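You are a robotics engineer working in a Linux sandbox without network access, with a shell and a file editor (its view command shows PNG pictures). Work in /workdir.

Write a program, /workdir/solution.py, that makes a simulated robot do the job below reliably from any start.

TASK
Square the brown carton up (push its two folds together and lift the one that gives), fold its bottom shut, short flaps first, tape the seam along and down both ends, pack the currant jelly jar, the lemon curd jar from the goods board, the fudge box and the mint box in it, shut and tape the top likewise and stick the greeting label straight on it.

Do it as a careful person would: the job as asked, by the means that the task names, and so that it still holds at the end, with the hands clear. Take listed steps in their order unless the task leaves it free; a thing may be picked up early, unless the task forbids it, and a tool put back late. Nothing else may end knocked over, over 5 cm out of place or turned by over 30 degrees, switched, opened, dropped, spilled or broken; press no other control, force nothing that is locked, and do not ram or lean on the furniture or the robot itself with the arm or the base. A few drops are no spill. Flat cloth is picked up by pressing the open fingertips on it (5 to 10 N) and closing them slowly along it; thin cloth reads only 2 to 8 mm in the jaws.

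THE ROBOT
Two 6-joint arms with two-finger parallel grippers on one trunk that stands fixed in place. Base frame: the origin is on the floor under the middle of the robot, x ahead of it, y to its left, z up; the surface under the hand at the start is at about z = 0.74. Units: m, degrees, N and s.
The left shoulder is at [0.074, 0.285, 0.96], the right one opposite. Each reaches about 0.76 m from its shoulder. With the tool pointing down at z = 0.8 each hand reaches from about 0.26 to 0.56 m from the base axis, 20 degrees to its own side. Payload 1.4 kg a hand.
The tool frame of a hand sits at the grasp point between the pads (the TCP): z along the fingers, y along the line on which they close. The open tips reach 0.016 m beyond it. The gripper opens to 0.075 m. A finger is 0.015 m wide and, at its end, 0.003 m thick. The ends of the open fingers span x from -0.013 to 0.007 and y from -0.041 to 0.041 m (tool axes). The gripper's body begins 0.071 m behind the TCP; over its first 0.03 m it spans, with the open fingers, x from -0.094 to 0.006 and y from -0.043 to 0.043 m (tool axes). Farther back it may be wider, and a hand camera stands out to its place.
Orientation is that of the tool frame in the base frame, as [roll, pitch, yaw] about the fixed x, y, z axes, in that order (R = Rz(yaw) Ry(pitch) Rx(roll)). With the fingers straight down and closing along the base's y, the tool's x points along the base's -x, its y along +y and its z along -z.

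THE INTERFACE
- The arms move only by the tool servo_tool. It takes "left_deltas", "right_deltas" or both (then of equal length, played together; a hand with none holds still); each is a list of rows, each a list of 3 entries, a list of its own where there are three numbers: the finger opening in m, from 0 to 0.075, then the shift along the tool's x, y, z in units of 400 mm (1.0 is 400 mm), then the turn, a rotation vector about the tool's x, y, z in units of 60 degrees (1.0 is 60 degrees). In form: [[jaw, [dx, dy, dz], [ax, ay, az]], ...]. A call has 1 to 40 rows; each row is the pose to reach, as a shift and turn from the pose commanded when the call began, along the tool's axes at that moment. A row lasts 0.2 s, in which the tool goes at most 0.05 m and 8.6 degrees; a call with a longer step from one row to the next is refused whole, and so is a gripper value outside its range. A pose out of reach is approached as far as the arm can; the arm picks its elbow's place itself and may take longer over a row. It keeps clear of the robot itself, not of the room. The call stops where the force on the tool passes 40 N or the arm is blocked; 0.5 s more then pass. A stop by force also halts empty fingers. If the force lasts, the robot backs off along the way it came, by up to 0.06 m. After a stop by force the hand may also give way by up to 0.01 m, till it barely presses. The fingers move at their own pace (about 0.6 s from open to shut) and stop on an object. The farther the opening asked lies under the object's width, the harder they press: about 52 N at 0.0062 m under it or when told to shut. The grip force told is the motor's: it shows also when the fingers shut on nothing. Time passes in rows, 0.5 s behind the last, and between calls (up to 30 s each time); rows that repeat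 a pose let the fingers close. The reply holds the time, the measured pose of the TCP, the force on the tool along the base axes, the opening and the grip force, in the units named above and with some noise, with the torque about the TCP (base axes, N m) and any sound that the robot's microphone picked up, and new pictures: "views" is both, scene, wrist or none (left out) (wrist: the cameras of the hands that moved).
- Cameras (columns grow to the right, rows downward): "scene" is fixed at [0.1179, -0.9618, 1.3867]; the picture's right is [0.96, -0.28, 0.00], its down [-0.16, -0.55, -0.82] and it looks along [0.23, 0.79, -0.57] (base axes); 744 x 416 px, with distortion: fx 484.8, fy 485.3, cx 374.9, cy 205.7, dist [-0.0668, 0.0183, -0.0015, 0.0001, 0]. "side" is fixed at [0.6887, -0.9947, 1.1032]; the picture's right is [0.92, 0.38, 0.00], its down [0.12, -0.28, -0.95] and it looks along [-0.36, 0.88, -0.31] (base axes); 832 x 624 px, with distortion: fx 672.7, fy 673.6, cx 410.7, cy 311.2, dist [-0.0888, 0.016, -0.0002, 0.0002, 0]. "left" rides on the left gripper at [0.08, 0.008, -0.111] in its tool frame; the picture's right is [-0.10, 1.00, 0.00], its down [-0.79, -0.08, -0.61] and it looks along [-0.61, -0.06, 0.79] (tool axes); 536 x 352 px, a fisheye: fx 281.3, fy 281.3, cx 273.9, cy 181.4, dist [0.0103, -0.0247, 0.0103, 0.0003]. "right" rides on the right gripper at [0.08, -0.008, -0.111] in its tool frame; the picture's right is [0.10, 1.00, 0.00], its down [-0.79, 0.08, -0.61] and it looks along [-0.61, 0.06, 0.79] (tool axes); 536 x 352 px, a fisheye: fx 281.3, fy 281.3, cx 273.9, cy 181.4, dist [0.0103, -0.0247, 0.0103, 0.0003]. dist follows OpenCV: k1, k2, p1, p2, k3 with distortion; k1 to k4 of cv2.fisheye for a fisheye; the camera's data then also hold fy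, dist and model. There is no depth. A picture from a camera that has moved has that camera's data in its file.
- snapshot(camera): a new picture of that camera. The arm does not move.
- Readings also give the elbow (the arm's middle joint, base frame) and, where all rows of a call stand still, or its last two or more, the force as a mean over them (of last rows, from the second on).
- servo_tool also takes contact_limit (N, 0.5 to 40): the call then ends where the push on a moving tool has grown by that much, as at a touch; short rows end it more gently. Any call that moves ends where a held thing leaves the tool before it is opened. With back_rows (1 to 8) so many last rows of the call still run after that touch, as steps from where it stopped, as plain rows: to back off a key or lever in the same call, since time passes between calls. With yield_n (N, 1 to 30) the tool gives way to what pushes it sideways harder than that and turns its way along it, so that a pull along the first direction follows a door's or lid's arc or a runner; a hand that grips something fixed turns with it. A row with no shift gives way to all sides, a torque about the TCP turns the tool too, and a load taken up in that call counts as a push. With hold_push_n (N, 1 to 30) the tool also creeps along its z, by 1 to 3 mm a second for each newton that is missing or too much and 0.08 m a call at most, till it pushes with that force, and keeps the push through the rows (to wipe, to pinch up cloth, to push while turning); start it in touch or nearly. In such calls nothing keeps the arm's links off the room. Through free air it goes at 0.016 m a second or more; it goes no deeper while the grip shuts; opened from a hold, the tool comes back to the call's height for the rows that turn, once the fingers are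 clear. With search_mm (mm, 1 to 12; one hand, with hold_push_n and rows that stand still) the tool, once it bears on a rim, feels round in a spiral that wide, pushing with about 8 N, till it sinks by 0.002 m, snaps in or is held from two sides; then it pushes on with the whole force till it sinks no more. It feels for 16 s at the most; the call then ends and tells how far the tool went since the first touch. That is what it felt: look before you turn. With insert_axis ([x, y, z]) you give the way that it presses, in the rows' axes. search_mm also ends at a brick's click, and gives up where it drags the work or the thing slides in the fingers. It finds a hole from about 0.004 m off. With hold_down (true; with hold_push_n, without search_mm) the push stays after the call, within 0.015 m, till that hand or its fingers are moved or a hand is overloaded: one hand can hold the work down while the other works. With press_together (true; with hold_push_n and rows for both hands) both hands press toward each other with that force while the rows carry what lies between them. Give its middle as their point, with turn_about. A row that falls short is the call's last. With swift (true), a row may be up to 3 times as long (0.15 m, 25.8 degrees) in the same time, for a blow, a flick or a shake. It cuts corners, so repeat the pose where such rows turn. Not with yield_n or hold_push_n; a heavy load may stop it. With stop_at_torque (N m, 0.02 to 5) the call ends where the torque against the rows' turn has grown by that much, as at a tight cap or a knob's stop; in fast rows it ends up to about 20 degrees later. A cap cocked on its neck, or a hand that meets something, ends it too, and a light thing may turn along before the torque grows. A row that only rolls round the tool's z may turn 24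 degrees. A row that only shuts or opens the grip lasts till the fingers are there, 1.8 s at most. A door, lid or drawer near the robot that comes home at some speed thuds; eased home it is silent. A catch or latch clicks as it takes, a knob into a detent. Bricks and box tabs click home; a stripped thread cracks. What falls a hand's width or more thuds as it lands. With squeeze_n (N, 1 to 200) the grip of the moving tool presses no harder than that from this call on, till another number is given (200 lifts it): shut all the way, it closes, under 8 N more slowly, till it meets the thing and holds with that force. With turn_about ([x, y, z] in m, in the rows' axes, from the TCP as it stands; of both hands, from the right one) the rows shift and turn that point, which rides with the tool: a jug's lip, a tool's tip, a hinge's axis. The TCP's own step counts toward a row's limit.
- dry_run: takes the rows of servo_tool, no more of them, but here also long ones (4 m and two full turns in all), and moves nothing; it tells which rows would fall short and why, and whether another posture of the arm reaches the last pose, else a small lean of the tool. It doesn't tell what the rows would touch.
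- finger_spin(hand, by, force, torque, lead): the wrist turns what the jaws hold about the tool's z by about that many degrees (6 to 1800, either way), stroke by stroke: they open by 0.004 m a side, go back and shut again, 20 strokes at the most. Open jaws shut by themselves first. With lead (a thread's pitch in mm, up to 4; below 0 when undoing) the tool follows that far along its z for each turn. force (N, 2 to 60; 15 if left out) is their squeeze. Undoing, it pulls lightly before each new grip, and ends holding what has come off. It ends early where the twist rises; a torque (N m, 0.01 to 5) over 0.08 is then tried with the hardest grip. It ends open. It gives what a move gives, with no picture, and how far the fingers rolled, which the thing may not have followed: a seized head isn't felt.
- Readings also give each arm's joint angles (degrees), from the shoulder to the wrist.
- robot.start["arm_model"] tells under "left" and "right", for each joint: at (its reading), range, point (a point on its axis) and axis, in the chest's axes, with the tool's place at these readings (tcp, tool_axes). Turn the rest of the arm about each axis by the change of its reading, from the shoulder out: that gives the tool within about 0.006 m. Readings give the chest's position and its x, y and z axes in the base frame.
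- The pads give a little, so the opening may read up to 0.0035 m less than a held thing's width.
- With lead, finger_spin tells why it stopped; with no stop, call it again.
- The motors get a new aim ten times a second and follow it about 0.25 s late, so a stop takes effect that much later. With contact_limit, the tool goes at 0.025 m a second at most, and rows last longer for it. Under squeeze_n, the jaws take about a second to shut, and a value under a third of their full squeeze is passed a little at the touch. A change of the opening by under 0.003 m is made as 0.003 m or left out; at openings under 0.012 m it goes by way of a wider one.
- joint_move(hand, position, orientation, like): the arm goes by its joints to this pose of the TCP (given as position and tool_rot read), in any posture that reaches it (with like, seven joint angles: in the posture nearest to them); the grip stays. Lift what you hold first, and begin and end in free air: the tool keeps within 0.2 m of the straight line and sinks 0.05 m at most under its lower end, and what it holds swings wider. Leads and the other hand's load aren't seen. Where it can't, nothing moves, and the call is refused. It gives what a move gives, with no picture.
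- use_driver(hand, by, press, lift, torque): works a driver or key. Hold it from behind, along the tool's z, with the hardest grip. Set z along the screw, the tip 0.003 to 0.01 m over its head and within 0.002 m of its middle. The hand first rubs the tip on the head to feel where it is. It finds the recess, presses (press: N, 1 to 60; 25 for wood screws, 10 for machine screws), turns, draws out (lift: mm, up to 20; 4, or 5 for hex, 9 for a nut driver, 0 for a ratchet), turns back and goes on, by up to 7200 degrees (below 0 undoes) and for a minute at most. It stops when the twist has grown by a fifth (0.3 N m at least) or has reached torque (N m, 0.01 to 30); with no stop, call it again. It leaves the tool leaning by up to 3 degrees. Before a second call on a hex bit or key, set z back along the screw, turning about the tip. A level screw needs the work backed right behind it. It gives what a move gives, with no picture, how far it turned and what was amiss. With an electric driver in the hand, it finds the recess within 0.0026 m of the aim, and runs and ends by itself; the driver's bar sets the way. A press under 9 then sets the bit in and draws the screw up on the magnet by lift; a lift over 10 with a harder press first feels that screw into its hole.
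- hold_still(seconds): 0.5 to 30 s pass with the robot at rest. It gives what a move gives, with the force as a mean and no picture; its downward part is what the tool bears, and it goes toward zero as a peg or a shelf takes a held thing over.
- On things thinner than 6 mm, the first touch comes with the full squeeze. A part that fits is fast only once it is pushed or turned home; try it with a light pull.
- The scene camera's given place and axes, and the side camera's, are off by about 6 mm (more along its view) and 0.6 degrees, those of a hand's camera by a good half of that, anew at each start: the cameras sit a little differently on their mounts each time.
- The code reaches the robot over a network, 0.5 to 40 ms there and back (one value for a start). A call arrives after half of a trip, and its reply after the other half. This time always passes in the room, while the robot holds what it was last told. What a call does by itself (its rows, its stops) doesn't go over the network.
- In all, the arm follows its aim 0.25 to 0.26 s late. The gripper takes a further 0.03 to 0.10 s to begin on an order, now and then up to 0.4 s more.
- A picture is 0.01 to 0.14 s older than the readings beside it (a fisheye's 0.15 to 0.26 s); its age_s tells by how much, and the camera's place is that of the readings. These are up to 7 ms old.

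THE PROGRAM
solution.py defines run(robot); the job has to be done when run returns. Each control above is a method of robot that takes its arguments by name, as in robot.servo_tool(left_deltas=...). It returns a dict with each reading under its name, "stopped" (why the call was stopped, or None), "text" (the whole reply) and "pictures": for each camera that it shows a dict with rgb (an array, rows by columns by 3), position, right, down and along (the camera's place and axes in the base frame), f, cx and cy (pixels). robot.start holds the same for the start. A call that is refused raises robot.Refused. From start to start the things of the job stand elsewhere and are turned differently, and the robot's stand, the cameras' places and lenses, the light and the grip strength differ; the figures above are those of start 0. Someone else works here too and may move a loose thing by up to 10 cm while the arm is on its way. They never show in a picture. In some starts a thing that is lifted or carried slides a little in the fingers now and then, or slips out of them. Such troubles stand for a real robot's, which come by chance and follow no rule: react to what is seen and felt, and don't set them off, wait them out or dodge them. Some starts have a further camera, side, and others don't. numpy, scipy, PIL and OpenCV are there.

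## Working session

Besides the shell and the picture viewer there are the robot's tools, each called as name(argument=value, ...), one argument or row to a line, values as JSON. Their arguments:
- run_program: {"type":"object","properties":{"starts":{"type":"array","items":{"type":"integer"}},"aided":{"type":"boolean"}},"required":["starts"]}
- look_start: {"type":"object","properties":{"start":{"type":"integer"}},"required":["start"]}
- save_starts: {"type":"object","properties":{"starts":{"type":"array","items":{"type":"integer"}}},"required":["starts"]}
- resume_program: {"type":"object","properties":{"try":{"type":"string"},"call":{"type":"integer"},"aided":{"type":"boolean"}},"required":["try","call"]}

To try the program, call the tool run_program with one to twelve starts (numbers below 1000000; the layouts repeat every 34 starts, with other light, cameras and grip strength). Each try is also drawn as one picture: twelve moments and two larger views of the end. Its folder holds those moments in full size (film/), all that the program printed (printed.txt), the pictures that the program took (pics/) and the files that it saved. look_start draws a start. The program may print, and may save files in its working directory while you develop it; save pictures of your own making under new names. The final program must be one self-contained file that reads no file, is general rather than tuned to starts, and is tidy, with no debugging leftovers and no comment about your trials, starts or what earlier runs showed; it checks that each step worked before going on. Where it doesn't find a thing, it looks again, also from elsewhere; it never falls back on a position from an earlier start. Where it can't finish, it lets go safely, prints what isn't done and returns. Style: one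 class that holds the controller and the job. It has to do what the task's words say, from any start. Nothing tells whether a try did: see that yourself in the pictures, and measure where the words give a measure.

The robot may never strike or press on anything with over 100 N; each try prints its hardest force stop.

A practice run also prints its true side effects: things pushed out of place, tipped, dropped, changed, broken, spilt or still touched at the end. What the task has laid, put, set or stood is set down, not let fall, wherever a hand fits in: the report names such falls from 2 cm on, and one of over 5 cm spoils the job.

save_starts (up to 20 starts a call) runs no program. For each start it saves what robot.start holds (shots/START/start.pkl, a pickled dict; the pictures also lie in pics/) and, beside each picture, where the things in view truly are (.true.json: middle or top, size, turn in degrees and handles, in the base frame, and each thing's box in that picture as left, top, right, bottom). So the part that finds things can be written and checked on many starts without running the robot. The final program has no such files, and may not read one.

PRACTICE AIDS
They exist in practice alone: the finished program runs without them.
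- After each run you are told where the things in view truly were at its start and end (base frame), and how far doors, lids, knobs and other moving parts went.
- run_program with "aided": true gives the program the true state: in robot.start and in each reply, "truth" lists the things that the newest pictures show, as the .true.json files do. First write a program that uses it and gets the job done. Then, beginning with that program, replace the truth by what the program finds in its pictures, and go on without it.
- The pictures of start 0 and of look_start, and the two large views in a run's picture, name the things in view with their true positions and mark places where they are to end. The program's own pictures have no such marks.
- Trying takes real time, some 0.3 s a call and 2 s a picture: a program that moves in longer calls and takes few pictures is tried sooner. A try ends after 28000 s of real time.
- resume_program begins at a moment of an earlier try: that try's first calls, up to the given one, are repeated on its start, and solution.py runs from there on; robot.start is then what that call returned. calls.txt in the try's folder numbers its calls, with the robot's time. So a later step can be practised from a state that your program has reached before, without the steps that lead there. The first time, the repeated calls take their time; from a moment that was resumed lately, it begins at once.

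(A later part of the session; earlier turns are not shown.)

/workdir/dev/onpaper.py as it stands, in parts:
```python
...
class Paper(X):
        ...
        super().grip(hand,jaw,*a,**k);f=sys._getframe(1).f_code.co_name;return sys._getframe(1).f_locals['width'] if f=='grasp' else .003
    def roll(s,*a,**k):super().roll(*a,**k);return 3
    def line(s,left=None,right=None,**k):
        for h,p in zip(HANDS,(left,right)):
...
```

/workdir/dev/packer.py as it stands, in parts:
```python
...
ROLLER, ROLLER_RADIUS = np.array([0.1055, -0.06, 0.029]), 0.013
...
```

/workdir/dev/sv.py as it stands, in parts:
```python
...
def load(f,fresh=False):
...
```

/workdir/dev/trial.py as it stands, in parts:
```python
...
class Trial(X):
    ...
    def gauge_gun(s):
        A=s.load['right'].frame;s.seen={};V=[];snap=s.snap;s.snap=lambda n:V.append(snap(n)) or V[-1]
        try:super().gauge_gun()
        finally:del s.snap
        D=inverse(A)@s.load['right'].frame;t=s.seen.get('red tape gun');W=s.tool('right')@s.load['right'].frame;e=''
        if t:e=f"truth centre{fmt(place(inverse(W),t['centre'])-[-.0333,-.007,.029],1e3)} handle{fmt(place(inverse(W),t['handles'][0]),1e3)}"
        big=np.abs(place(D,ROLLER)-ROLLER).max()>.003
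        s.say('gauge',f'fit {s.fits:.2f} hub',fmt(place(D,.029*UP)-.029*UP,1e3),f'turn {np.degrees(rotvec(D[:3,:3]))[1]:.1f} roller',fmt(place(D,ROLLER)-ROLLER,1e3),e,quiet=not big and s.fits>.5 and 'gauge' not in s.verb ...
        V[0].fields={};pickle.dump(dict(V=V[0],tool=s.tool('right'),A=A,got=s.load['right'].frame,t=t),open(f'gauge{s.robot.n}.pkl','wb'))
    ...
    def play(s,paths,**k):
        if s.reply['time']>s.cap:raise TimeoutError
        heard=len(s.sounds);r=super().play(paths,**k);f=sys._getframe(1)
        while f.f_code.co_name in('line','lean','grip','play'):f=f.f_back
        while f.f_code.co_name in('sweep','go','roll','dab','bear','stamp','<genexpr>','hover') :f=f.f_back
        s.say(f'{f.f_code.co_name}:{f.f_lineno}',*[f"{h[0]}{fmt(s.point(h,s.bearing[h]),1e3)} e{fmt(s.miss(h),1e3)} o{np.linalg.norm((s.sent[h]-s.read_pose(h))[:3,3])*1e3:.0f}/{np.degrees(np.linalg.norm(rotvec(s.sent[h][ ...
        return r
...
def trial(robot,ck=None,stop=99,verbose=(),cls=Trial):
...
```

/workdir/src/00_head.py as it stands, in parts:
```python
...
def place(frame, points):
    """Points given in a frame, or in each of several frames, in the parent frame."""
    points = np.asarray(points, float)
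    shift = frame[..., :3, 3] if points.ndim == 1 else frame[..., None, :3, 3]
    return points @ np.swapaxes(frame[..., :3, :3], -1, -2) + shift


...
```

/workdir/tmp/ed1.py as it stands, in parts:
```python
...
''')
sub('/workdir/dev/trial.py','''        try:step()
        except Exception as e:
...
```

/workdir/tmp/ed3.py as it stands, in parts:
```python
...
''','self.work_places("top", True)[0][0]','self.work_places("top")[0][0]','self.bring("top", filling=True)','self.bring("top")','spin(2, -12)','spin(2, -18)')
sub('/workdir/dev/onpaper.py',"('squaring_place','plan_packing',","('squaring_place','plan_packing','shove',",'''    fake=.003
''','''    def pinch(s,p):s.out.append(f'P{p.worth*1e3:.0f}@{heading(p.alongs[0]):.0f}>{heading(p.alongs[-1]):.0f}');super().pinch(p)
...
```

```bash
cd /workdir; cat src/55_scene.py src/60_see.py src/90_run.py src/99_tail.py
```

```text
    # ------------------------------------------------------------------ the things on the table

    def parts(self, name):
        return list(self.plates(self.shear, self.bends).values()) if name == "carton" else SHAPES[name][0]

    def forget(self, name):
        """A thing that is in the hand, or gone, is no obstacle."""
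        self.obstacles = {key: box for key, box in self.obstacles.items() if not key.startswith(name)}

    def note(self, name, frame):
        """Record where a thing stands."""
        self.forget(name)
        self.at[name] = frame
        parts = self.plates(self.shear, self.bends) if name == "carton" else dict(enumerate(self.parts(name)))
        if name == "tape gun":
            parts["frame"] = block(pose([0.06, -0.035, 0.029], spin(2, -25)), [0.12, 0.05, 0.058])
        if name == "label":
            self.obstacles["feeder"] = block(frame @ pose([0.0255, 0, 0.037]), [0.118, 0.12, 0.074])
        self.obstacles.update(zip((f"{name} {key}" for key in parts), self.posed(parts.values(), frame)))

    def is_over(self, frame, name):
        """Whether a frame stands over the goods board, or over the upright carton."""
        size = [LENGTH, WIDTH, 1] if name == "carton" else [0.18, 0.18, 1]
        return bool(self.distance(frame[:3, 3], block(self.at[name], size)) < 0)

    def search(self, views, name, frame, reach, turns=None):
        """The best place for a thing within reach of a frame, or None where the pictures do not show it."""
        parts, hues, period = SHAPES.get(name, (self.parts(name), [], 360))
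        places = self.likely_places(views, parts, frame, reach, period / 2 if turns is None else turns)
        if name == "label":
            places += [(at @ pose(matrix=spin(2, 180)), score) for at, score in places]
        taken = [at[:2, 3] for other, at in self.at.items() if other not in (name, "carton", "goods board")]
        rated = [(score ** 2 * min(share + 0.1, 0.4), at) for at, score in places
                 if all(np.linalg.norm(at[:2, 3] - spot) > 0.045 for spot in taken)
                 for share in [min(self.hue_share(views, at, hues))] if share > 0.1]
        return max(rated, key=lambda pair: pair[0])[1] if rated else None

    def confirm(self, views, name, frame, reach=0.012):
        """A thing's exact frame if it stands within reach of the given one, else None."""
        if frame is None:
            return None
        parts, hues, period = SHAPES.get(name, (self.parts(name), [], 360))
        frame, fit = max((self.match(views, name, parts, frame, far, 500 * far * (period > 0)) for far in (reach, 2.5 * reach)),
                         key=lambda found: found[1])
        return frame if fit > (0.33 if max(self.hue_share(views, frame, hues)) > 0.1 else 0.6) else None

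    def take_stock(self, views, points):
        """Find the table's edge, the leaflet and all the things of the job."""
        wood = self.grid(pose(TABLE * UP), (0.35, 0.65), (-0.6, 0.3), 0.01)
        for hand in HANDS:
            samples = [self.resample(view, wood) for view in views if view.name == hand]
            self.wood[hand] = np.median(np.vstack([self.tones(rgb[seen]) for rgb, seen in samples]), 0)
        nearest = np.sort(points[self.on_table(points, True), 0])[2]
        rim = self.grid(pose(TABLE * UP), (nearest - 0.07, nearest + 0.03), (-0.6, 0.2), 0.003)
        self.edge = rim[self.level_field(views, rim)[2:-6, :, 0].mean(1).argmax() + 2, 0, 0]
        self.obstacles["table"] = brick([self.edge + 0.5, 0, TABLE - 0.1], [1.0, 2.0, 0.2])
        self.note_leaflet(points)
        for name in ("tape gun", "label", "fudge box", "mint box", "currant jelly jar", "lemon curd jar", "carton"):
            start = pose([0.5, -0.15, TABLE + BOARD * (name in GOODS)])
            if name == "carton":
                start = self.lying(start)
            for spot in (None, (0.4, 0.15), (0.4, -0.4), (0.6, 0.1), (0.55, -0.25), (0.3, -0.1)):
                if spot:
                    views = views + [self.lookout("left" if spot[1] > -0.15 else "right", np.r_[spot, TABLE])]
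                frame = self.search(views, name, start, (0.35, 0.6))
                frame = self.confirm(views, name, frame, 0.005)
                if frame is not None:
                    self.note(name, frame)
                    break
            else:
                raise Unfinished(f"the {name} is not found")
        middle = pose(np.r_[np.mean([self.at[name][:2, 3] for name in GOODS], 0), TABLE], self.at["mint box"][:3, :3])
        self.note("goods board", self.match(views, "goods board", self.parts("goods board"), middle, 0.008, 3)[0])

    def note_leaflet(self, points):
        """The leaflet is the largest leaning plane among the points above the table."""
        points = points[(np.abs(points - [0.75, -0.3, TABLE + 0.17]) < [0.3, 0.4, 0.15]).all(1)]
        if len(points) < 30:
            return
        a, b, c = points[np.random.default_rng(0).integers(len(points), size=(3, 500))]
        normals = unit(np.cross(b - a, c - a) + 1e-9 * UP)
        inside = (np.abs(((points - a[:, None]) * normals[:, None]).sum(-1)) < 0.003) & (np.abs(normals[:, 2:]) < 0.8)
        points = points[inside[inside.sum(1).argmax()]]
        normal = np.linalg.svd(points - points.mean(0))[2][2]
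        face = pose(points.mean(0), aim(normal * np.sign(normal[2]), UP))
        low, high = np.percentile(place(inverse(face), points)[:, 1], [3, 97])
        middle = [(TABLE + 0.12 - face[2, 3]) / face[2, 0], (low + high) / 2, -0.05]
        self.obstacles["leaflet"] = block(face @ pose(middle), [0.38, max(high - low + 0.12, 0.47), 0.1])

    def lookout(self, hand, target, distance=0.3, steepness=60, earlier=(), dip=20):
        """Take a picture of a point from a clear posture, as unlike the earlier ones as can be."""
        azimuth = heading(target - self.base[hand])
        axes = attitude(*np.meshgrid(azimuth + np.arange(-75, 76, 15), np.arange(-45, 61, 15),
                                     np.arange(-120, 121, 30))).reshape(-1, 3, 3)
        sight = np.tile(axes @ spin(1, -dip)[:, 2], (2, 1))
        away = np.repeat([distance, 1.25 * distance], len(axes))
        eyes = target - away[:, None] * sight
        tools = pose(eyes - np.tile(axes @ self.mount[hand][:3, 3], (2, 1)), np.tile(axes, (2, 1, 1)))
        effort = np.abs(self.solve(hand, tools)[0] - self.goal[hand]).max(1)
        cost = (np.degrees(np.arcsin(-sight[:, 2])) - steepness) ** 2 / 40000 + 0.1 * (away - distance) + 0.004 * effort
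        for view in earlier:
            cost = cost + 0.05 * np.maximum(sight @ unit(target - view.frame[:3, 3]) - 0.6, 0)
        best = self.choose(hand, tools[:, None], cost, enough=0.045, jaw=0)[0]
        self.go(hand, tools[best], 0, hold=2)
        return self.snap(hand)

    def locate(self, name, hand, steepness=60):
        """Look a thing up afresh; it may have been moved."""
        views, last = [], self.at[name]
        for attempt in range(5):
            spot = last[:3, 3] + 0.04 * UP - (0.04 * last[:3, 0] if name == "tape gun" else 0)
            views.append(self.lookout(hand, spot, 0.25 + 0.05 * min(attempt, 2), steepness, views))
            frame = self.confirm(views, name, last)
            if frame is None and attempt:
                levels = {last[2, 3]} | ({TABLE, TABLE + BOARD} if name in GOODS else set())
                found = [self.search(views, name, shifted(last, (z - last[2, 3]) * UP), 0.1 + 0.03 * attempt)
                         for z in levels]
                frame = next((f for f in (self.confirm(views, name, at, 0.008) for at in found) if f is not None), None)
            if frame is not None:
                self.note(name, frame)
                return frame
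        raise Unfinished(f"the {name} is not found again")

    def reach_for(self, name, plan, jaw, back):
        """Bring an open hand just short of a thing and look that it is still there: the plan, made exact."""
        for attempt in range(4):
            frame, chosen = self.at[name], plan()
            hand, near = chosen.hand, backed(frame @ chosen.grip, back)
            self.make_way(hand, near)
            self.go(hand, near, jaw)
            self.settle(hand)
            seen = self.confirm([self.snap(hand)], name, frame, 0.008)
            if seen is not None:
                self.note(name, seen)
                if np.abs(seen - frame)[:2, 3].max() > 0.005:
                    self.line(**{hand: backed(seen @ chosen.grip, back)}, speed=0.06)
                return chosen
            if np.abs(self.locate(name, hand) - frame)[:2, 3].max() < 0.005 and attempt:
                self.go(hand, near, jaw)
                self.settle(hand)
                return chosen
        raise Unfinished(f"the {name} is not where the hand looks for it")

    # ------------------------------------------------------------------ the carton's shape

    @staticmethod
    def wall(side, shear):
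        """A wall's frame (x along it, y outward, z toward the top) in the carton's, and its length."""
        sign, slant = 1 if side in ("front", "right") else -1, spin(2, shear)
        if side in ("front", "back"):
            middle, out, length = sign * WIDTH / 2 * slant[:, 1], sign * EY, LENGTH
        else:
            middle, out, length = sign * LENGTH / 2 * EX, sign * slant[:, 0], WIDTH
        return pose(middle + CARD / 2 * out, np.stack([np.cross(out, UP), out, UP], 1)), length

    def flap(self, end, side, angle, shear):
        """A flap's frame (x along its hinge, y outward, z toward its rim) in the carton's."""
        wall = self.wall(side, shear)[0] @ pose(matrix=spin(1, 90 - 90 * ENDS[end]))
        return wall @ pose(HINGE[side] * UP, spin(0, angle))

    def plates(self, shear, bends):
        """The carton's walls and flaps by name, in its own frame."""
        plates = {}
        for side in HINGE:
            wall, length = self.wall(side, shear)
            plates[side] = block(wall, [length, CARD, 2 * HINGE[side]], 0, [ENDS[e] for e in ENDS if abs(bends[e, side]) < 15])
            for end in ENDS:
                middle = self.flap(end, side, bends[end, side], shear) @ pose(FLAP / 2 * UP)
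                plates[f"{end} {side}"] = block(middle, [length - 0.004, CARD, FLAP], 0, [-1])
        return plates

    def lying(self, frame, shear=FLAT):
        """The carton's frame when it lies on its front wall, with the seam along a frame's x."""
        height = TABLE + CARD + WIDTH / 2 * np.cos(np.radians(shear))
        return pose(np.r_[frame[:2, 3], height], spin(2, heading(frame[:3, 0])) @ spin(0, -90))

    @staticmethod
    def resting(frame):
        """The frame in which the open carton comes to rest when it falls from a frame."""
        axis = np.abs(frame[2, :3]).argmax()
        turn = Rotation.align_vectors([UP], [np.sign(frame[2, axis]) * frame[:3, axis]])[0].as_matrix()
        return pose(np.r_[frame[:2, 3], TABLE + (LENGTH / 2 + CARD, WIDTH / 2 + CARD, 0.127)[axis]], turn @ frame[:3, :3])

    def agreement(self, views, parts, others=(), blur=0.001):
        """How much of the outline of some parts the pictures show."""
        points, ways = self.outline(parts)
        total = 0.0
        for view in views:
            seen, across = self.sighted(view, points, ways, list(parts) + list(others) + self.occluders("carton"))
            if seen.any():
                total += (self.support(view, points[None, seen], across, blur) - 0.1).sum()
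        return total

    def sheared(self, frame, shear):
        """The carton's frame at another shear; a carton that lies keeps its lowest wall in place."""
        moved = (spin(2, self.shear) - spin(2, shear))[:, 1] * WIDTH / 2
        return frame @ pose(moved * np.round(-frame[2, 1]))

    def size_up(self, views, frame, reach=0.005, slack=0, flaps=()):
        """Fit the carton's place, its shear within some slack and some flaps' bends: its frame and how well it fits."""
        def fitted(shear, finest):
            parts = list(self.plates(shear, self.bends).values())
            return self.match(views, "carton", parts, self.sheared(frame, shear), reach, 400 * reach, finest) + (shear,)

        for step, finest in ((7, 0.011), (2, 0.003)):
            shears = np.unique(np.clip(self.shear + step * np.arange(-(slack // step), slack // step + 1), -45, FLAT))
            frame, fit, self.shear = max((fitted(shear, finest) for shear in shears), key=lambda found: found[1])
            reach, slack = min(reach, 0.006), min(slack, 4)
            for key in flaps:
                name = " ".join(key)
                others = self.posed([p for k, p in self.plates(self.shear, self.bends).items() if k != name], frame)
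                angles = np.arange(-12, 100, 4) if step > 2 else self.bends[key] + np.arange(-5, 6)
                self.bends[key] = max(angles, key=lambda angle: self.agreement(
                    views, self.posed([self.plates(self.shear, {**self.bends, key: angle})[name]], frame), others,
                    0.0002 * step) - 0.03 * abs(angle - self.bends[key]))
        return fitted(self.shear, 0.0015)[:2]

    def recognise(self, views, guesses, slack, flaps):
        """Take the carton's place and shape from pictures, near one of some frames if need be; False if unsure."""
        shape = self.shear, self.bends

        def sized_up(frame, reach):
            self.shear, self.bends = shape[0], dict(shape[1])
            return self.size_up(views, frame, reach, slack, flaps) + (self.shear, self.bends)

        found = [sized_up(guesses[0], 0.025)]
        if found[0][1] < SURE + 0.15:
            shapes = [list(self.plates(shape[0] + more, shape[1]).values()) for more in ((0, -12, 12) if slack else (0,))]
            places = [self.match(views, "carton", parts, at, 0.015, 6, 0.016) for guess in guesses for parts in shapes
                      for at, _ in self.likely_places(views, parts, guess, 0.15, 90)[:8]]
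            found += [sized_up(at, 0.015) for at, _ in sorted(places, key=lambda pair: -pair[1])[:3]]
        frame, fit, self.shear, self.bends = max(found, key=lambda entry: entry[1])
        self.last_fit = fit
        sure = fit > SURE - 0.08 * (np.abs(frame - guesses[0]) < [0.09, 0.09, 0.09, 0.015]).all()
        if sure:
            self.note("carton", frame)
        else:
            self.shear, self.bends = shape
        return sure

    def inspect(self, expected, slack=0, flaps=(), otherwise=()):
        """Measure the carton from fresh pictures; it may have slid, tipped or been moved."""
        views = []
        self.note("carton", expected)
        for attempt in range(3):
            for hand in (h for h in HANDS if self.load[h] is None):
                views.append(self.lookout(hand, expected[:3, 3], 0.35 + 0.03 * attempt, 54, views, 27))
            views += [self.snap("scene")] if attempt == 1 else []
            if self.recognise(views, [expected, *otherwise], slack + 21 * attempt * (slack > 0), flaps):
                return
        raise Unfinished("the carton is not as it should be")

    # ------------------------------------------------------------------ the job

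    def look_around(self):
        """Calibrate the arms and cameras and find all things."""
        views = self.survey()
        points = self.calibrate(views)
        self.take_stock([view for view in views if view.name in HANDS], points)

    def steps(self):
        return [("looking over the table", self.look_around),
                ("squaring the carton", self.square),
                ("standing it bottom up", lambda: self.bring("bottom", 0.02, 7)),
                ("folding its bottom", lambda: self.fold("bottom")),
                ("taping its bottom", lambda: self.tape("bottom")),
                ("turning it over", self.turn_over),
                *((f"packing the {name}", lambda name=name: self.pack(name)) for name in GOODS),
                ("folding its top", lambda: self.fold("top")),
                ("taping its top", lambda: self.tape("top")),
                ("sticking the label on", self.stick_label),
                ("putting the tape gun back", self.return_gun),
                ("taking the hands clear", lambda: self.rest(*HANDS))]

    def let_go(self):
        """Draw both hands off the work, set down what they bear where they took it, and take them clear."""
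        for hand in HANDS[::-1]:
            back, up = options([0, 0.03, 0.06], [0, 0.03, 0.06, 0.09])
            tool = self.aimed(hand)
            tools = pose(tool[:3, 3] + np.outer(up, UP) - np.outer(back, tool[:3, 2]), tool[:3, :3])
            clear = tools[self.choose(hand, tools[:, None], 0.05 * np.hypot(back, up), 0.03)[0]]
            if self.load[hand] is None:
                self.leave(hand, min(self.width(hand) + 0.02, OPEN) if self.width(hand) > 0.001 else 0, clear)
            else:
                self.lean(**{hand: 0 * UP})
                self.line(**{hand: clear})
        for hand in HANDS:
            if self.load[hand] is not None:
                self.put_down(hand, self.at[self.load[hand].name], min(self.width(hand) + 0.025, OPEN))
        self.rest(*HANDS)

    def recover(self):
        """Let go, and measure the carton anew: it may have slid, tipped, sheared or opened its flaps."""
        if "goods board" not in self.at:
            return self.let_go()
        frame, end = self.at["carton"], "top" if "bottom" in self.taped else "bottom"
        long, short = ([(end, side) for side in sides if self.bends[end, side] > 0 and end not in self.tacked]
                       for sides in (("front", "back"), ("left", "right")))
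        self.bends.update({key: min(self.bends[key], 48) for key in long})
        if all(load is None or load.name != "carton" for load in self.load.values()):
            self.note("carton", frame)
        self.let_go()
        name, hand = self.fallen or (None, None)
        tipped = [self.tipped(frame, k) for k in (1, 2, 3) if name == "carton" or end == "top" and not self.packed]
        self.inspect(frame, 14 * (not self.tacked), long or short, tipped)
        if name in SHAPES:
            if self.is_over(self.locate(name, hand, 80 if name in GOODS else 60), "carton") and name in GOODS:
                self.packed += (name,)
        self.fallen = None

    def attempt(self, name, step):
        """Try a step a few times; says whether it was done."""
        for tries in range(10):
            try:
                if tries:
                    self.recover()
                step()
                return True
            except (Unfinished, ValueError, self.robot.Refused) as trouble:
                self.report(name, trouble)
        return False

    @staticmethod
    def report(name, trouble):
        print(f"Trouble in {name}: {trouble}.")

    def run(self):
        steps = self.steps()
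        while steps and self.attempt(*steps[0]):
            steps.pop(0)
        if steps:
            try:
                self.let_go()
            except (Unfinished, ValueError, self.robot.Refused) as trouble:
                self.report("letting go", trouble)
            print("Not done: " + "; ".join(name for name, _ in steps) + ".")
        else:
            print("The carton is packed, taped and labelled.")


def run(robot):
    CartonPacker(robot).run()
```

```bash
cd /workdir; python3 - <<'E'
p='dev/onpaper.py';s=open(p).read()
s=s.replace("""    def roll(s,*a,**k):super().roll(*a,**k);return 3
""","""    def roll(s,*a,**k):super().roll(*a,**k);return ['rip']*3
    def mark_gun(s):pass
    def gauge_gun(s):s.bearing['right']=place(s.load['right'].frame,ROLLER)
""")
open(p,'w').write(s)
p='dev/trial.py';s=open(p).read()
s=s.replace("quiet=not big and s.fits>.5 and 'gauge' not in s.verbose)","quiet=not big and 'gauge' not in s.verbose)").replace("f'fit {s.fits:.2f} hub'","f'n{len(s.gun_marks[0])} hub'")
s=s.replace("'<genexpr>','hover')","'<genexpr>','hover','poise')")
open(p,'w').write(s)
E
cd dev; (OMP_NUM_THREADS=1 python3 onpaper.py 2 & OMP_NUM_THREADS=1 python3 onpaper.py 9; wait) 2>&1 | tail; cd ..; cat > solution.py <<'E'
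import sys;sys.path.insert(0,'/workdir/dev')
from trial import *
def run(robot):
    trial(robot)
E
```

```text
9 [ 0.44 -0.21] | drag squa7 | carrR10 | creaR9 creaR6 hold8 long12 long12 | gunR12 gunR12 shut11 stea12 stea3 | P2@124>119 P7@119>112 P10@112>112 P10@112>112 P10@112>122 | packR8 slot4 | packR8 slot4 | packR3 slot5 | P1@122>126 packR8 slot4 | creaR12 creaR0 hold8 long6 long12 | gunR12 gunR12 shut11 stea12 stea12 | labeL6 | gunR12 | | 1108s/57s
2 [ 0.44 -0.19] | squa8 | carrR10 | creaR9 creaR6 hold8 long12 long12 | gunR12 gunR12 shut11 stea12 stea12 | P-2@133>112 P10@112>112 P10@112>112 P8@112>131 | packL8 packR8 slot4 | packL8 packR8 slot4 | packL8 packR8 slot5 | packL8 packR8 slot4 | creaR12 creaR0 hold8 long4 long12 | gunR12 gunR12 shut11 stea12 stea11 | labeL6 | gunR12 | | 1118s/61s
```

run_program(
  starts=[36,39,42,43],
  aided=true,
)

```text
start 36: the program ran to its end; ended at 1596 s after 717 calls; force stops 0; side effects: none; picture: runs/084_start36/film.png
truly, at the start (base frame, m): brown carton middle [0.469, -0.221, 0.742], turned -98.0 degrees; currant jelly jar middle [0.504, 0.144, 0.784], turned -90.0 degrees; brown carton inside top [0.425, -0.214, 0.818], turned -98.0 degrees; lemon curd jar middle [0.503, 0.054, 0.784], turned -90.0 degrees; fudge box middle [0.409, 0.144, 0.769], turned -90.0 degrees; mint box middle [0.408, 0.054, 0.769], turned -90.0 degrees; greeting label middle [0.635, 0.065, 0.815], turned -111.0 degrees; brown carton left bottom flap middle [0.389, -0.178, 0.748], turned to 0.0 degrees (shut 90.0, open 0.0); brown carton front bottom flap middle [0.381, -0.207, 0.742], turned to 0.0 degrees (shut 90.0, open 0.0); brown carton left wall middle [0.473, -0.191, 0.748], turned to 2.0 degrees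 (shut 90.0, open 0.0); brown carton back bottom flap middle [0.359, -0.356, 0.751], turned to 0.0 degrees (shut 90.0, open 0.0); brown carton right bottom flap middle [0.358, -0.386, 0.744], turned to -0.0 degrees (shut 90.0, open 0.0); brown carton left top flap middle [0.557, -0.203, 0.748], turned to 0.0 degrees (shut 90.0, open 0.0); brown carton back wall middle [0.447, -0.369, 0.751], turned to 178.0 degrees (shut 90.0, open 0.0); brown carton front top flap middle [0.557, -0.234, 0.742], turned to 0.0 degrees (shut 90.0, open 0.0); goods board middle [0.456, 0.099, 0.744], turned -90.0 degrees
truly, at the end (base frame, m): brown carton middle [0.396, -0.254, 0.792], turned 132.0 degrees; currant jelly jar middle [0.494, -0.258, 0.783], turned -164.0 degrees; brown carton inside top [0.454, -0.203, 0.748], turned 132.0 degrees; lemon curd jar middle [0.427, -0.23, 0.781], turned 16.0 degrees; fudge box middle [0.439, -0.125, 0.768], turned 38.0 degrees; mint box middle [0.391, -0.172, 0.768], turned 42.0 degrees; greeting label middle [0.439, -0.217, 0.845], turned -138.0 degrees; red tape gun middle [0.535, -0.57, 0.769], turned -2.0 degrees; brown carton front top flap middle [0.425, -0.228, 0.843], turned to 90.1 degrees (shut 90.0, open 0.0); brown carton left top flap middle [0.498, -0.253, 0.839], turned to 89.8 degrees (shut 90.0, open 0.0); brown carton left wall middle [0.524, -0.282, 0.792], turned to 89.1 degrees (shut 90.0, open 0.0); brown carton front bottom flap middle [0.425, -0.228, 0.742], turned to 90.0 degrees (shut 90.0, open 0.0); brown carton left bottom flap middle [0.498, -0.253, 0.745], turned to 89.7 degrees (shut 90.0, open 0.0); brown carton back top flap middle [0.481, -0.175, 0.843], turned to 90.1 degrees (shut 90.0, open 0.0);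 brown carton right top flap middle [0.408, -0.15, 0.839], turned to 89.8 degrees (shut 90.0, open 0.0); brown carton right wall middle [0.382, -0.122, 0.792], turned to 89.1 degrees (shut 90.0, open 0.0)
truly, parts that move: brown carton left bottom flap turns from 90 (shut) to 0 (open) degrees: 0 at the start, -4.3 to 130.9 on the way, 89.7 at the end; brown carton front bottom flap turns from 90 (shut) to 0 (open) degrees: 0 at the start, -13.4 to 90.3 on the way, 90 at the end; brown carton left wall turns from 90 (shut) to 0 (open) degrees: 2 at the start, 2 to 132.4 on the way, 89.1 at the end; brown carton back bottom flap turns from 90 (shut) to 0 (open) degrees: 0 at the start, -1.2 to 90.3 on the way, 90 at the end; brown carton right bottom flap turns from 90 (shut) to 0 (open) degrees: -0 at the start, -1.7 to 130 on the way, 89.7 at the end; brown carton left top flap turns from 90 (shut) to 0 (open) degrees: 0 at the start, 0 to 106.1 on the way, 89.8 at the end; brown carton back wall turns from 90 (shut) to 0 (open) degrees: 178 at the start, 47.6 to 178 on the way, 90.9 at the end; brown carton front top flap turns from 90 (shut) to 0 (open) degrees: 0 at the start, 0 to 90.3 on the way, 90.1 at the end
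[29] 37s flat [453 -290 746] -98 err [-4 4 -0] [-0 0 1] shear 88/88 fit 0.00 
[50] 99s pin_and_swing(2) [464 -270 746] -105 err [-5 5 -0] [-0 -0 0] shear 88/88 fit 0.51 
[80] 150s pin_and_swing(2) [478 -222 815] -105 err [-5 4 0] [0 0 0] shear 18/18 fit 0.64 
[96] 192s carry(2) [432 -185 867] 138 err [-5 5 1] [0 -0 -0] shear 12/13 fit 0.73 
[188] 452s shove(2) [420 -195 867] 134 err [-4 5 1] [0 -0 1] shear 2/1 fit 0.53 bl84/87 br84/88 bf44/40 bb43/44
[217] 514s gauge n285 hub [2 1 -3] turn 2.0 roller [2 1 -7] truth centre[-4 8 -0] handle[-131 -18 28]
[289] 645s tape(2) [421 -196 867] 134 err [-4 4 1] [0 -0 1] shear 2/1 fit 0.52 bl90/90 br90/90 bf90/90 bb90/90
[301] 671s shove(2) [438 -197 867] 118 err [-5 5 1] [0 -0 0] shear 2/1 fit 0.68 bl90/90 br90/90 bf90/90 bb90/90
[315] 704s turn_over(2) [470 -181 818] 118 err [-4 4 -0] [0 -0 0] shear 2/1 fit 0.60 
[331] 740s turn_over(2) [495 -170 793] 117 err [-6 5 0] [-0 0 0] shear 2/1 fit 0.69 
[338] 761s pinch:2057 l[413 -89 771] e[1 -0 1] o1/0 r0 w0.0 r[532 -278 772] e[-0 -0 0] o1/0 r0 w0.0 STOP None
[345] 774s shove(2) [447 -194 793] 130 err [-5 5 0] [-0 0 -0] shear 2/1 fit 0.66 
[377] 846s found currant jelly jar [486 -252] err [-4 5] 0
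[411] 914s found lemon curd jar [419 -221] err [-8 7] 0
[450] 1000s found fudge box [435 -116] err [-5 6] 0
[484] 1070s found mint box [386 -163] err [-6 4] 0
[580] 1336s shove(2) [449 -199 793] 132 err [-4 4 0] [0 -0 0] shear 2/1 fit 0.63 tl84/87 tr84/87 tf45/44 tb42/41
[656] 1480s gauge n276 hub [-0 -1 -2] turn 1.0 roller [-0 -1 -3] truth centre[-1 5 -1] handle[-128 -18 26]
[666] 1503s tape(2) [448 -197 793] 131 err [-6 5 1] [-0 -0 -0] shear 2/1 fit 0.48 tl90/90 tr90/90 tf90/90 tb90/90
[715] 1592s found tape gun [568 -558] err [-0 6] 1

start 39: the program ran to its end; ended at 1591 s after 736 calls; force stops 0; side effects: none; picture: runs/084_start39/film.png
truly, at the start (base frame, m): brown carton middle [0.472, -0.186, 0.742], turned -101.0 degrees; currant jelly jar middle [0.401, 0.062, 0.784], turned 115.0 degrees; brown carton inside top [0.429, -0.177, 0.818], turned -101.0 degrees; lemon curd jar middle [0.363, 0.144, 0.784], turned 115.0 degrees; fudge box middle [0.487, 0.102, 0.769], turned 115.0 degrees; mint box middle [0.449, 0.184, 0.769], turned 115.0 degrees; greeting label middle [0.596, 0.1, 0.815], turned -92.0 degrees; brown carton left bottom flap middle [0.395, -0.14, 0.748], turned to 0.0 degrees (shut 90.0, open 0.0); brown carton front bottom flap middle [0.385, -0.169, 0.742], turned to 0.0 degrees (shut 90.0, open 0.0); brown carton back bottom flap middle [0.356, -0.316, 0.751], turned to 0.0 degrees (shut 90.0, open 0.0); brown carton left wall middle [0.478, -0.157, 0.748], turned to 2.0 degrees (shut 90.0, open 0.0); brown carton right bottom flap middle [0.353, -0.346, 0.744], turned to -0.0 degrees (shut 90.0, open 0.0); brown carton back wall middle [0.443, -0.333, 0.751], turned to 178.0 degrees (shut 90.0,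 open 0.0); brown carton right wall middle [0.437, -0.363, 0.744], turned to 2.0 degrees (shut 90.0, open 0.0); brown carton left top flap middle [0.562, -0.174, 0.748], turned to 0.0 degrees (shut 90.0, open 0.0); brown carton front top flap middle [0.559, -0.204, 0.742], turned to 0.0 degrees (shut 90.0, open 0.0)
truly, at the end (base frame, m): brown carton middle [0.391, -0.249, 0.792], turned 130.0 degrees; currant jelly jar middle [0.498, -0.253, 0.783], turned 105.0 degrees; brown carton inside top [0.449, -0.199, 0.748], turned 130.0 degrees; lemon curd jar middle [0.428, -0.222, 0.779], turned -8.0 degrees; fudge box middle [0.436, -0.119, 0.768], turned 39.0 degrees; mint box middle [0.387, -0.166, 0.768], turned 40.0 degrees; greeting label middle [0.432, -0.211, 0.845], turned -139.0 degrees; red tape gun middle [0.477, -0.521, 0.769], turned -3.0 degrees; brown carton front top flap middle [0.42, -0.224, 0.843], turned to 90.1 degrees (shut 90.0, open 0.0); brown carton left top flap middle [0.493, -0.251, 0.839], turned to 89.8 degrees (shut 90.0, open 0.0); brown carton left wall middle [0.518, -0.279, 0.792], turned to 89.2 degrees (shut 90.0, open 0.0); brown carton front bottom flap middle [0.42, -0.224, 0.742], turned to 90.0 degrees (shut 90.0, open 0.0); brown carton left bottom flap middle [0.493, -0.251, 0.745], turned to 89.7 degrees (shut 90.0, open 0.0); brown carton back top flap middle [0.477, -0.172, 0.843], turned to 90.1 degrees (shut 90.0, open 0.0); brown carton right top flap middle [0.404, -0.146, 0.839], turned to 89.8 degrees (shut 90.0, open 0.0); goods board middle [0.425, 0.123, 0.744], turned 115.0 degrees
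truly, parts that move: brown carton left bottom flap turns from 90 (shut) to 0 (open) degrees: 0 at the start, -7.3 to 128.7 on the way, 89.7 at the end; brown carton front bottom flap turns from 90 (shut) to 0 (open) degrees: 0 at the start, -14 to 90.3 on the way, 90 at the end; brown carton back bottom flap turns from 90 (shut) to 0 (open) degrees: 0 at the start, -1.4 to 90.3 on the way, 90 at the end; brown carton left wall turns from 90 (shut) to 0 (open) degrees: 2 at the start, 2 to 132.2 on the way, 89.2 at the end; brown carton right bottom flap turns from 90 (shut) to 0 (open) degrees: -0 at the start, -1.6 to 130.9 on the way, 89.7 at the end; brown carton back wall turns from 90 (shut) to 0 (open) degrees: 178 at the start, 47.8 to 178 on the way, 90.8 at the end; brown carton right wall turns from 90 (shut) to 0 (open) degrees: 2 at the start, 2 to 132.2 on the way, 89.2 at the end; brown carton left top flap turns from 90 (shut) to 0 (open) degrees: 0 at the start, 0 to 106.8 on the way, 89.8 at the end
] e[0 -0 -0] o0/0 r0 w28.8 STOP None
[161] 410s shove(2) [420 -176 867] 136 err [-1 1 1] [0 -0 -0] shear 2/1 fit 0.62 bl84/87 br84/88 bf45/39 bb42/44
[185] 462s gauge n310 hub [-0 -1 -2] turn 1.0 roller [-0 -1 -3] truth centre[-5 3 -1] handle[-132 -21 27]
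[207] 497s tape_wall:1935 l[406 -151 923] e[1 0 0] o1/0 r0 w0.0 r[479 -255 849] e[0 0 1] o35/8 r0 w21.7 STOP None
[210] 503s TROUBLE taping its bottom Unfinished('the carton gives way under the roller') ['<lambda>:2291', 'tape:2012', 'lay_tape:1973', 'tape_wall:1936', '<genexpr>:1936', 'stamp:1915', 'bear:1908']
[226] 539s recover(2) [385 -141 867] 138 err [0 1 1] [-0 0 1] shear 2/1 fit 0.74 bl90/90 br90/90 bf90/90 bb90/90
[238] 564s shove(2) [422 -175 867] 135 err [0 1 1] [0 -0 0] shear 2/1 fit 0.72 bl90/90 br90/90 bf90/90 bb90/90
[307] 698s tape(2) [422 -174 867] 135 err [0 2 1] [0 -0 0] shear 2/1 fit 0.57 bl90/90 br90/90 bf90/90 bb90/90
[321] 731s shove(2) [445 -196 867] 111 err [0 2 1] [0 -0 0] shear 2/1 fit 0.76 bl90/90 br90/90 bf90/90 bb90/90
[335] 759s turn_over(2) [477 -184 818] 110 err [-0 1 -0] [0 -0 -0] shear 2/1 fit 0.59 
[349] 787s turn_over(2) [495 -176 793] 107 err [0 3 0] [-0 0 -0] shear 2/1 fit 0.65 
[361] 812s shove(2) [446 -196 793] 131 err [0 1 0] [-0 0 1] shear 2/1 fit 0.57 
[366] 827s confirm currant jelly jar 1 fit 0.55 NO err[-1 2] 0
[368] 829s found currant jelly jar [401 65] err [-0 3] 0
[386] 863s found currant jelly jar [485 -255] err [-1 2] 0
[422] 934s found lemon curd jar [417 -222] err [-1 4] 0
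[461] 1005s found fudge box [432 -117] err [-2 2] 0
[497] 1072s found mint box [383 -163] err [-1 3] 0
[579] 1299s shove(2) [449 -198 793] 131 err [-0 1 0] [-0 0 0] shear 2/1 fit 0.58 tl84/87 tr84/87 tf40/39 tb42/42
[652] 1437s gauge n324 hub [-0 -1 -2] turn 1.0 roller [-0 -1 -3] truth centre[-3 -1 2] handle[-130 -23 29]
[662] 1461s tape(2) [447 -196 793] 130 err [-2 3 1] [-0 -0 0] shear 2/1 fit 0.54 tl90/90 tr90/90 tf90/90 tb90/90
[705] 1540s TROUBLE putting the tape gun back Unfinished('the tape gun has slipped out of the right hand') ['return_gun:2021', 'move_gun:1847', 'put_down:1836', 'go:626', 'sweep:615', 'play:75', 'play:503', 'send:530', 'lose:550']
[715] 1554s recover(2) [447 -195 793] 131 err [-1 3 1] [-0 -0 -0] shear 2/1 fit 0.58 tl90/90 tr90/90 tf90/90 tb90/90
[717] 1558s confirm tape gun 1 fit 0.13 NO err[73 15] -6
[719] 1561s confirm tape gun 2 fit 0.12 NO err[73 15] -6
[719] 1561s found tape gun [461 -535] err [4 4] 1
[734] 1584s found tape gun [515 -512] err [4 4] 1

start 42: the program ran to its end; ended at 1265 s after 475 calls; force stops 0; side effects: visit curd was dropped, not set down; lemon curd jar was let fall 7 cm into its place; picture: runs/084_start42/film.png
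truly, at the start (base frame, m): brown carton middle [0.501, -0.069, 0.742], turned -99.0 degrees; currant jelly jar middle [0.341, 0.224, 0.784], turned 7.0 degrees; brown carton inside top [0.457, -0.062, 0.818], turned -99.0 degrees; lemon curd jar middle [0.431, 0.235, 0.784], turned 7.0 degrees; fudge box middle [0.354, 0.129, 0.769], turned 7.0 degrees; mint box middle [0.443, 0.141, 0.769], turned 7.0 degrees; greeting label middle [0.684, 0.122, 0.815], turned -78.0 degrees; brown carton front bottom flap middle [0.413, -0.055, 0.742], turned to 0.1 degrees (shut 90.0, open 0.0); brown carton left bottom flap middle [0.422, -0.026, 0.748], turned to 0.0 degrees (shut 90.0, open 0.0); goods board middle [0.392, 0.183, 0.744], turned 7.0 degrees; brown carton back bottom flap middle [0.389, -0.203, 0.751], turned to 0.0 degrees (shut 90.0, open 0.0); brown carton right bottom flap middle [0.388, -0.233, 0.744], turned to -0.0 degrees (shut 90.0, open 0.0); brown carton left wall middle [0.506, -0.04, 0.748], turned to 2.0 degrees (shut 90.0, open 0.0); brown carton back wall middle [0.477, -0.217, 0.751], turned to 178.0 degrees (shut 90.0, open 0.0); brown carton right wall middle [0.472, -0.247, 0.744], turned to 2.0 degrees (shut 90.0, open 0.0); brown carton left top flap middle [0.59, -0.053, 0.748], turned to 0.0 degrees (shut 90.0, open 0.0)
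truly, at the end (base frame, m): brown carton middle [0.397, -0.248, 0.792], turned 130.0 degrees; currant jelly jar middle [0.495, -0.255, 0.784], turned -49.0 degrees; brown carton inside top [0.455, -0.198, 0.748], turned 130.0 degrees; lemon curd jar middle [0.406, -0.023, 0.776], turned 152.0 degrees; fudge box middle [0.354, 0.129, 0.769], turned 7.0 degrees; mint box middle [0.443, 0.141, 0.769], turned 7.0 degrees; greeting label middle [0.684, 0.122, 0.815], turned -78.0 degrees; brown carton front top flap middle [0.397, -0.248, 0.881], turned to 1.3 degrees (shut 90.0, open 0.0); brown carton right top flap middle [0.385, -0.116, 0.878], turned to -0.0 degrees (shut 90.0, open 0.0); brown carton back top flap middle [0.511, -0.147, 0.882], turned to 0.7 degrees (shut 90.0, open 0.0); brown carton left top flap middle [0.523, -0.279, 0.878], turned to 0.0 degrees (shut 90.0, open 0.0); brown carton right wall middle [0.385, -0.116, 0.793], turned to 88.8 degrees (shut 90.0, open 0.0); brown carton back wall middle [0.512, -0.147, 0.793], turned to 91.2 degrees (shut 90.0, open 0.0); brown carton left wall middle [0.523, -0.279, 0.793], turned to 88.8 degrees (shut 90.0, open 0.0); brown carton right bottom flap middle [0.411, -0.144, 0.746], turned to 89.9 degrees (shut 90.0, open 0.0); brown carton front bottom flap middle [0.426, -0.223, 0.742], turned to 90.2 degrees (shut 90.0, open 0.0)
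truly, parts that move: brown carton front bottom flap turns from 90 (shut) to 0 (open) degrees: 0.1 at the start, -4.8 to 90.3 on the way, 90.2 at the end; brown carton left bottom flap turns from 90 (shut) to 0 (open) degrees: 0 at the start, -4 to 128.3 on the way, 89.9 at the end; brown carton back bottom flap turns from 90 (shut) to 0 (open) degrees: 0 at the start, -1.1 to 90.3 on the way, 89.7 at the end; brown carton right bottom flap turns from 90 (shut) to 0 (open) degrees: -0 at the start, -2 to 128.2 on the way, 89.9 at the end; brown carton left wall turns from 90 (shut) to 0 (open) degrees: 2 at the start, 2 to 133.9 on the way, 88.8 at the end; brown carton back wall turns from 90 (shut) to 0 (open) degrees: 178 at the start, 46.1 to 178 on the way, 91.2 at the end; brown carton right wall turns from 90 (shut) to 0 (open) degrees: 2 at the start, 2 to 133.9 on the way, 88.8 at the end; brown carton left top flap turns from 90 (shut) to 0 (open) degrees: 0 at the start, 0 to 0 on the way, 0 at the end
02', 'lower_in:2163', 'go:626', 'sweep:615', 'play:75', 'play:503', 'send:530', 'lose:550']
[395] 913s recover(2) [446 -195 793] 130 err [-9 2 0] [-0 0 0] shear 2/1 fit 0.61 
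[395] 913s TROUBLE packing the lemon curd jar Unfinished('the right arm has no clear way') ['recover:2332', 'locate:45', 'locate:1178', 'lookout:1170', 'go:624', 'route:476']
[405] 957s recover(2) [446 -195 793] 130 err [-8 2 0] [-0 0 0] shear 2/1 fit 0.66 
[405] 957s TROUBLE packing the lemon curd jar Unfinished('the right arm has no clear way') ['recover:2332', 'locate:45', 'locate:1178', 'lookout:1170', 'go:624', 'route:476']
[415] 1001s recover(2) [446 -195 793] 131 err [-8 2 0] [-0 0 0] shear 2/1 fit 0.68 
[415] 1001s TROUBLE packing the lemon curd jar Unfinished('the right arm has no clear way') ['recover:2332', 'locate:45', 'locate:1178', 'lookout:1170', 'go:624', 'route:476']
[425] 1046s recover(2) [446 -196 793] 130 err [-8 1 0] [-0 0 0] shear 2/1 fit 0.66 
[425] 1046s TROUBLE packing the lemon curd jar Unfinished('the right arm has no clear way') ['recover:2332', 'locate:45', 'locate:1178', 'lookout:1170', 'go:624', 'route:476']
[435] 1088s recover(2) [446 -196 793] 130 err [-8 1 0] [-0 0 0] shear 2/1 fit 0.67 
[435] 1088s TROUBLE packing the lemon curd jar Unfinished('the right arm has no clear way') ['recover:2332', 'locate:45', 'locate:1178', 'lookout:1170', 'go:624', 'route:476']
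[445] 1132s recover(2) [446 -196 793] 130 err [-8 1 0] [-0 0 0] shear 2/1 fit 0.70 
[445] 1132s TROUBLE packing the lemon curd jar Unfinished('the right arm has no clear way') ['recover:2332', 'locate:45', 'locate:1178', 'lookout:1170', 'go:624', 'route:476']
[455] 1176s recover(2) [446 -195 793] 130 err [-9 2 0] [-0 0 0] shear 2/1 fit 0.63 
[455] 1176s TROUBLE packing the lemon curd jar Unfinished('the right arm has no clear way') ['recover:2332', 'locate:45', 'locate:1178', 'lookout:1170', 'go:624', 'route:476']
[465] 1222s recover(2) [446 -195 793] 131 err [-8 2 0] [-0 0 1] shear 2/1 fit 0.64 
[465] 1222s TROUBLE packing the lemon curd jar Unfinished('the right arm has no clear way') ['recover:2332', 'locate:45', 'locate:1178', 'lookout:1170', 'go:624', 'route:476']
[475] 1265s recover(2) [446 -196 793] 130 err [-8 1 0] [-0 0 0] shear 2/1 fit 0.62 
[475] 1265s TROUBLE packing the lemon curd jar Unfinished('the right arm has no clear way') ['recover:2332', 'locate:45', 'locate:1178', 'lookout:1170', 'go:624', 'route:476']
[475] 1265s FAILED packing the lemon curd jar Unfinished('given up') []

start 43: the program ran to its end; ended at 1671 s after 730 calls; force stops 0; side effects: none; picture: runs/084_start43/film.png
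truly, at the start (base frame, m): brown carton middle [0.45, -0.252, 0.742], turned -107.0 degrees; currant jelly jar middle [0.251, -0.058, 0.784], turned 87.0 degrees; brown carton inside top [0.407, -0.238, 0.818], turned -107.0 degrees; lemon curd jar middle [0.256, 0.032, 0.784], turned 87.0 degrees; fudge box middle [0.345, -0.063, 0.769], turned 87.0 degrees; mint box middle [0.351, 0.027, 0.769], turned 87.0 degrees; greeting label middle [0.541, 0.032, 0.815], turned -120.0 degrees; brown carton front bottom flap middle [0.365, -0.225, 0.742], turned to 0.0 degrees (shut 90.0, open 0.0); brown carton left bottom flap middle [0.378, -0.198, 0.748], turned to 0.0 degrees (shut 90.0, open 0.0); brown carton back bottom flap middle [0.32, -0.368, 0.751], turned to 0.0 degrees (shut 90.0, open 0.0); brown carton right bottom flap middle [0.315, -0.398, 0.744], turned to -0.0 degrees (shut 90.0, open 0.0); brown carton left wall middle [0.459, -0.223, 0.748], turned to 2.0 degrees (shut 90.0, open 0.0); brown carton back wall middle [0.405, -0.395, 0.751], turned to 178.0 degrees (shut 90.0, open 0.0); brown carton right wall middle [0.396, -0.424, 0.744], turned to 2.0 degrees (shut 90.0, open 0.0); brown carton left top flap middle [0.54, -0.248, 0.748], turned to 0.0 degrees (shut 90.0, open 0.0); brown carton front top flap middle [0.535, -0.278, 0.742], turned to 0.0 degrees (shut 90.0, open 0.0)
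truly, at the end (base frame, m): brown carton middle [0.382, -0.265, 0.792], turned 129.0 degrees; currant jelly jar middle [0.481, -0.276, 0.783], turned -113.0 degrees; brown carton inside top [0.442, -0.217, 0.748], turned 129.0 degrees; lemon curd jar middle [0.422, -0.233, 0.779], turned 56.0 degrees; fudge box middle [0.431, -0.137, 0.768], turned 38.0 degrees; mint box middle [0.376, -0.18, 0.782], turned -141.0 degrees; greeting label middle [0.422, -0.231, 0.845], turned -142.0 degrees; brown carton front top flap middle [0.412, -0.241, 0.843], turned to 90.1 degrees (shut 90.0, open 0.0); brown carton left top flap middle [0.484, -0.27, 0.839], turned to 89.8 degrees (shut 90.0, open 0.0); brown carton left wall middle [0.508, -0.299, 0.792], turned to 89.2 degrees (shut 90.0, open 0.0); red tape gun middle [0.514, -0.63, 0.769], turned -6.0 degrees; brown carton front bottom flap middle [0.412, -0.241, 0.742], turned to 90.0 degrees (shut 90.0, open 0.0); brown carton left bottom flap middle [0.484, -0.27, 0.745], turned to 89.7 degrees (shut 90.0, open 0.0); brown carton back top flap middle [0.47, -0.191, 0.843], turned to 90.0 degrees (shut 90.0, open 0.0); brown carton right top flap middle [0.398, -0.163, 0.839], turned to 89.8 degrees (shut 90.0, open 0.0); brown carton right wall middle [0.374, -0.133, 0.792], turned to 89.2 degrees (shut 90.0, open 0.0)
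truly, parts that move: brown carton front bottom flap turns from 90 (shut) to 0 (open) degrees: 0 at the start, -8.1 to 90.3 on the way, 90 at the end; brown carton left bottom flap turns from 90 (shut) to 0 (open) degrees: 0 at the start, -5.3 to 129.5 on the way, 89.7 at the end; brown carton back bottom flap turns from 90 (shut) to 0 (open) degrees: 0 at the start, -1.1 to 90.3 on the way, 90 at the end; brown carton right bottom flap turns from 90 (shut) to 0 (open) degrees: -0 at the start, -1.8 to 133.2 on the way, 89.7 at the end; brown carton left wall turns from 90 (shut) to 0 (open) degrees: 2 at the start, 2 to 134.7 on the way, 89.2 at the end; brown carton back wall turns from 90 (shut) to 0 (open) degrees: 178 at the start, 45.3 to 178 on the way, 90.8 at the end; brown carton right wall turns from 90 (shut) to 0 (open) degrees: 2 at the start, 2 to 134.7 on the way, 89.2 at the end; brown carton left top flap turns from 90 (shut) to 0 (open) degrees: 0 at the start, 0 to 106.9 on the way, 89.8 at the end
 fit 0.55 bl90/90 br90/90 bf90/90 bb90/90
[289] 673s turn_over(2) [467 -243 818] 112 err [-4 -1 -0] [0 -0 0] shear 2/1 fit 0.60 
[305] 708s turn_over(2) [498 -232 793] 111 err [-4 -3 0] [-0 0 0] shear 2/1 fit 0.56 
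[312] 729s pinch:2057 l[422 -142 773] e[1 -0 1] o1/0 r0 w0.0 r[516 -345 773] e[0 -0 -0] o1/0 r0 w0.0 STOP None
[315] 733s pinch:2057 l[379 -159 769] e[-0 -0 -0] o0/0 r0 w0.0 r[495 -351 774] e[0 -1 -1] o1/0 r0 w0.0 STOP None
[321] 742s shove(2) [439 -255 793] 121 err [-4 -1 0] [-0 0 -1] shear 2/1 fit 0.65 
[339] 784s found currant jelly jar [472 -321] err [-3 -2] 0
[360] 824s found lemon curd jar [407 -279] err [-5 1] 0
[384] 876s found fudge box [438 -177] err [-3 -1] 0
[401] 912s shove(2) [438 -217 793] 124 err [-5 -1 0] [-0 0 -0] shear 2/1 fit 0.58 
[411] 938s TROUBLE packing the mint box Unfinished('the mint box has slipped out of the right hand') ['<lambda>:2293', 'pack:2202', 'lower_in:2163', 'go:626', 'sweep:615', 'play:75', 'play:503', 'send:530', 'lose:550']
[421] 953s recover(2) [437 -216 793] 125 err [-5 -1 1] [-0 0 0] shear 2/1 fit 0.70 
[422] 968s lookout:1170 r[271 -181 1141] e[0 0 0] o0/0 r0 w0.0 STOP None
[422] 968s TROUBLE packing the mint box Unfinished('the right arm was stopped on its way') ['recover:2332', 'locate:45', 'locate:1178', 'lookout:1170', 'go:627']
[432] 989s recover(2) [438 -216 793] 124 err [-5 -1 1] [-0 0 -0] shear 2/1 fit 0.73 
[434] 1003s found mint box [471 -5] err [36 25] -2
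[436] 1022s rest:660 r[225 -40 1137] e[0 -0 -0] o0/0 r0 w0.0 STOP None
[436] 1022s TROUBLE packing the mint box Unfinished('the right arm was stopped on its way') ['<lambda>:2293', 'pack:2193', 'reach_for:1195', 'make_way:665', 'rest:660', 'go:627']
[446] 1043s recover(2) [438 -216 793] 125 err [-5 -1 1] [-0 0 0] shear 2/1 fit 0.72 
[448] 1052s confirm mint box 1 fit 0.31 NO err[36 25] -2
[450] 1054s confirm mint box 1 fit 0.24 NO err[36 25] -2
[452] 1056s found mint box [485 -16] err [50 14] 0
[469] 1090s confirm mint box 1 fit 0.23 NO err[-30 -15] 5
[471] 1092s found mint box [314 62] err [9 7] 2
[490] 1127s confirm mint box 1 fit 0.27 NO err[-1 -2] -1
[492] 1130s confirm mint box 2 fit 0.26 NO err[-1 -2] -1
[492] 1130s found mint box [379 -181] err [3 1] 89
[595] 1418s shove(2) [436 -217 793] 129 err [-5 -1 0] [-0 -0 -1] shear 2/1 fit 0.48 tl84/87 tr84/87 tf45/44 tb41/41
[678] 1580s tape(2) [436 -218 793] 129 err [-5 -2 1] [-0 -0 -1] shear 2/1 fit 0.48 tl90/90 tr90/90 tf90/90 tb90/90
[727] 1668s found tape gun [547 -626] err [-1 0] 0
```

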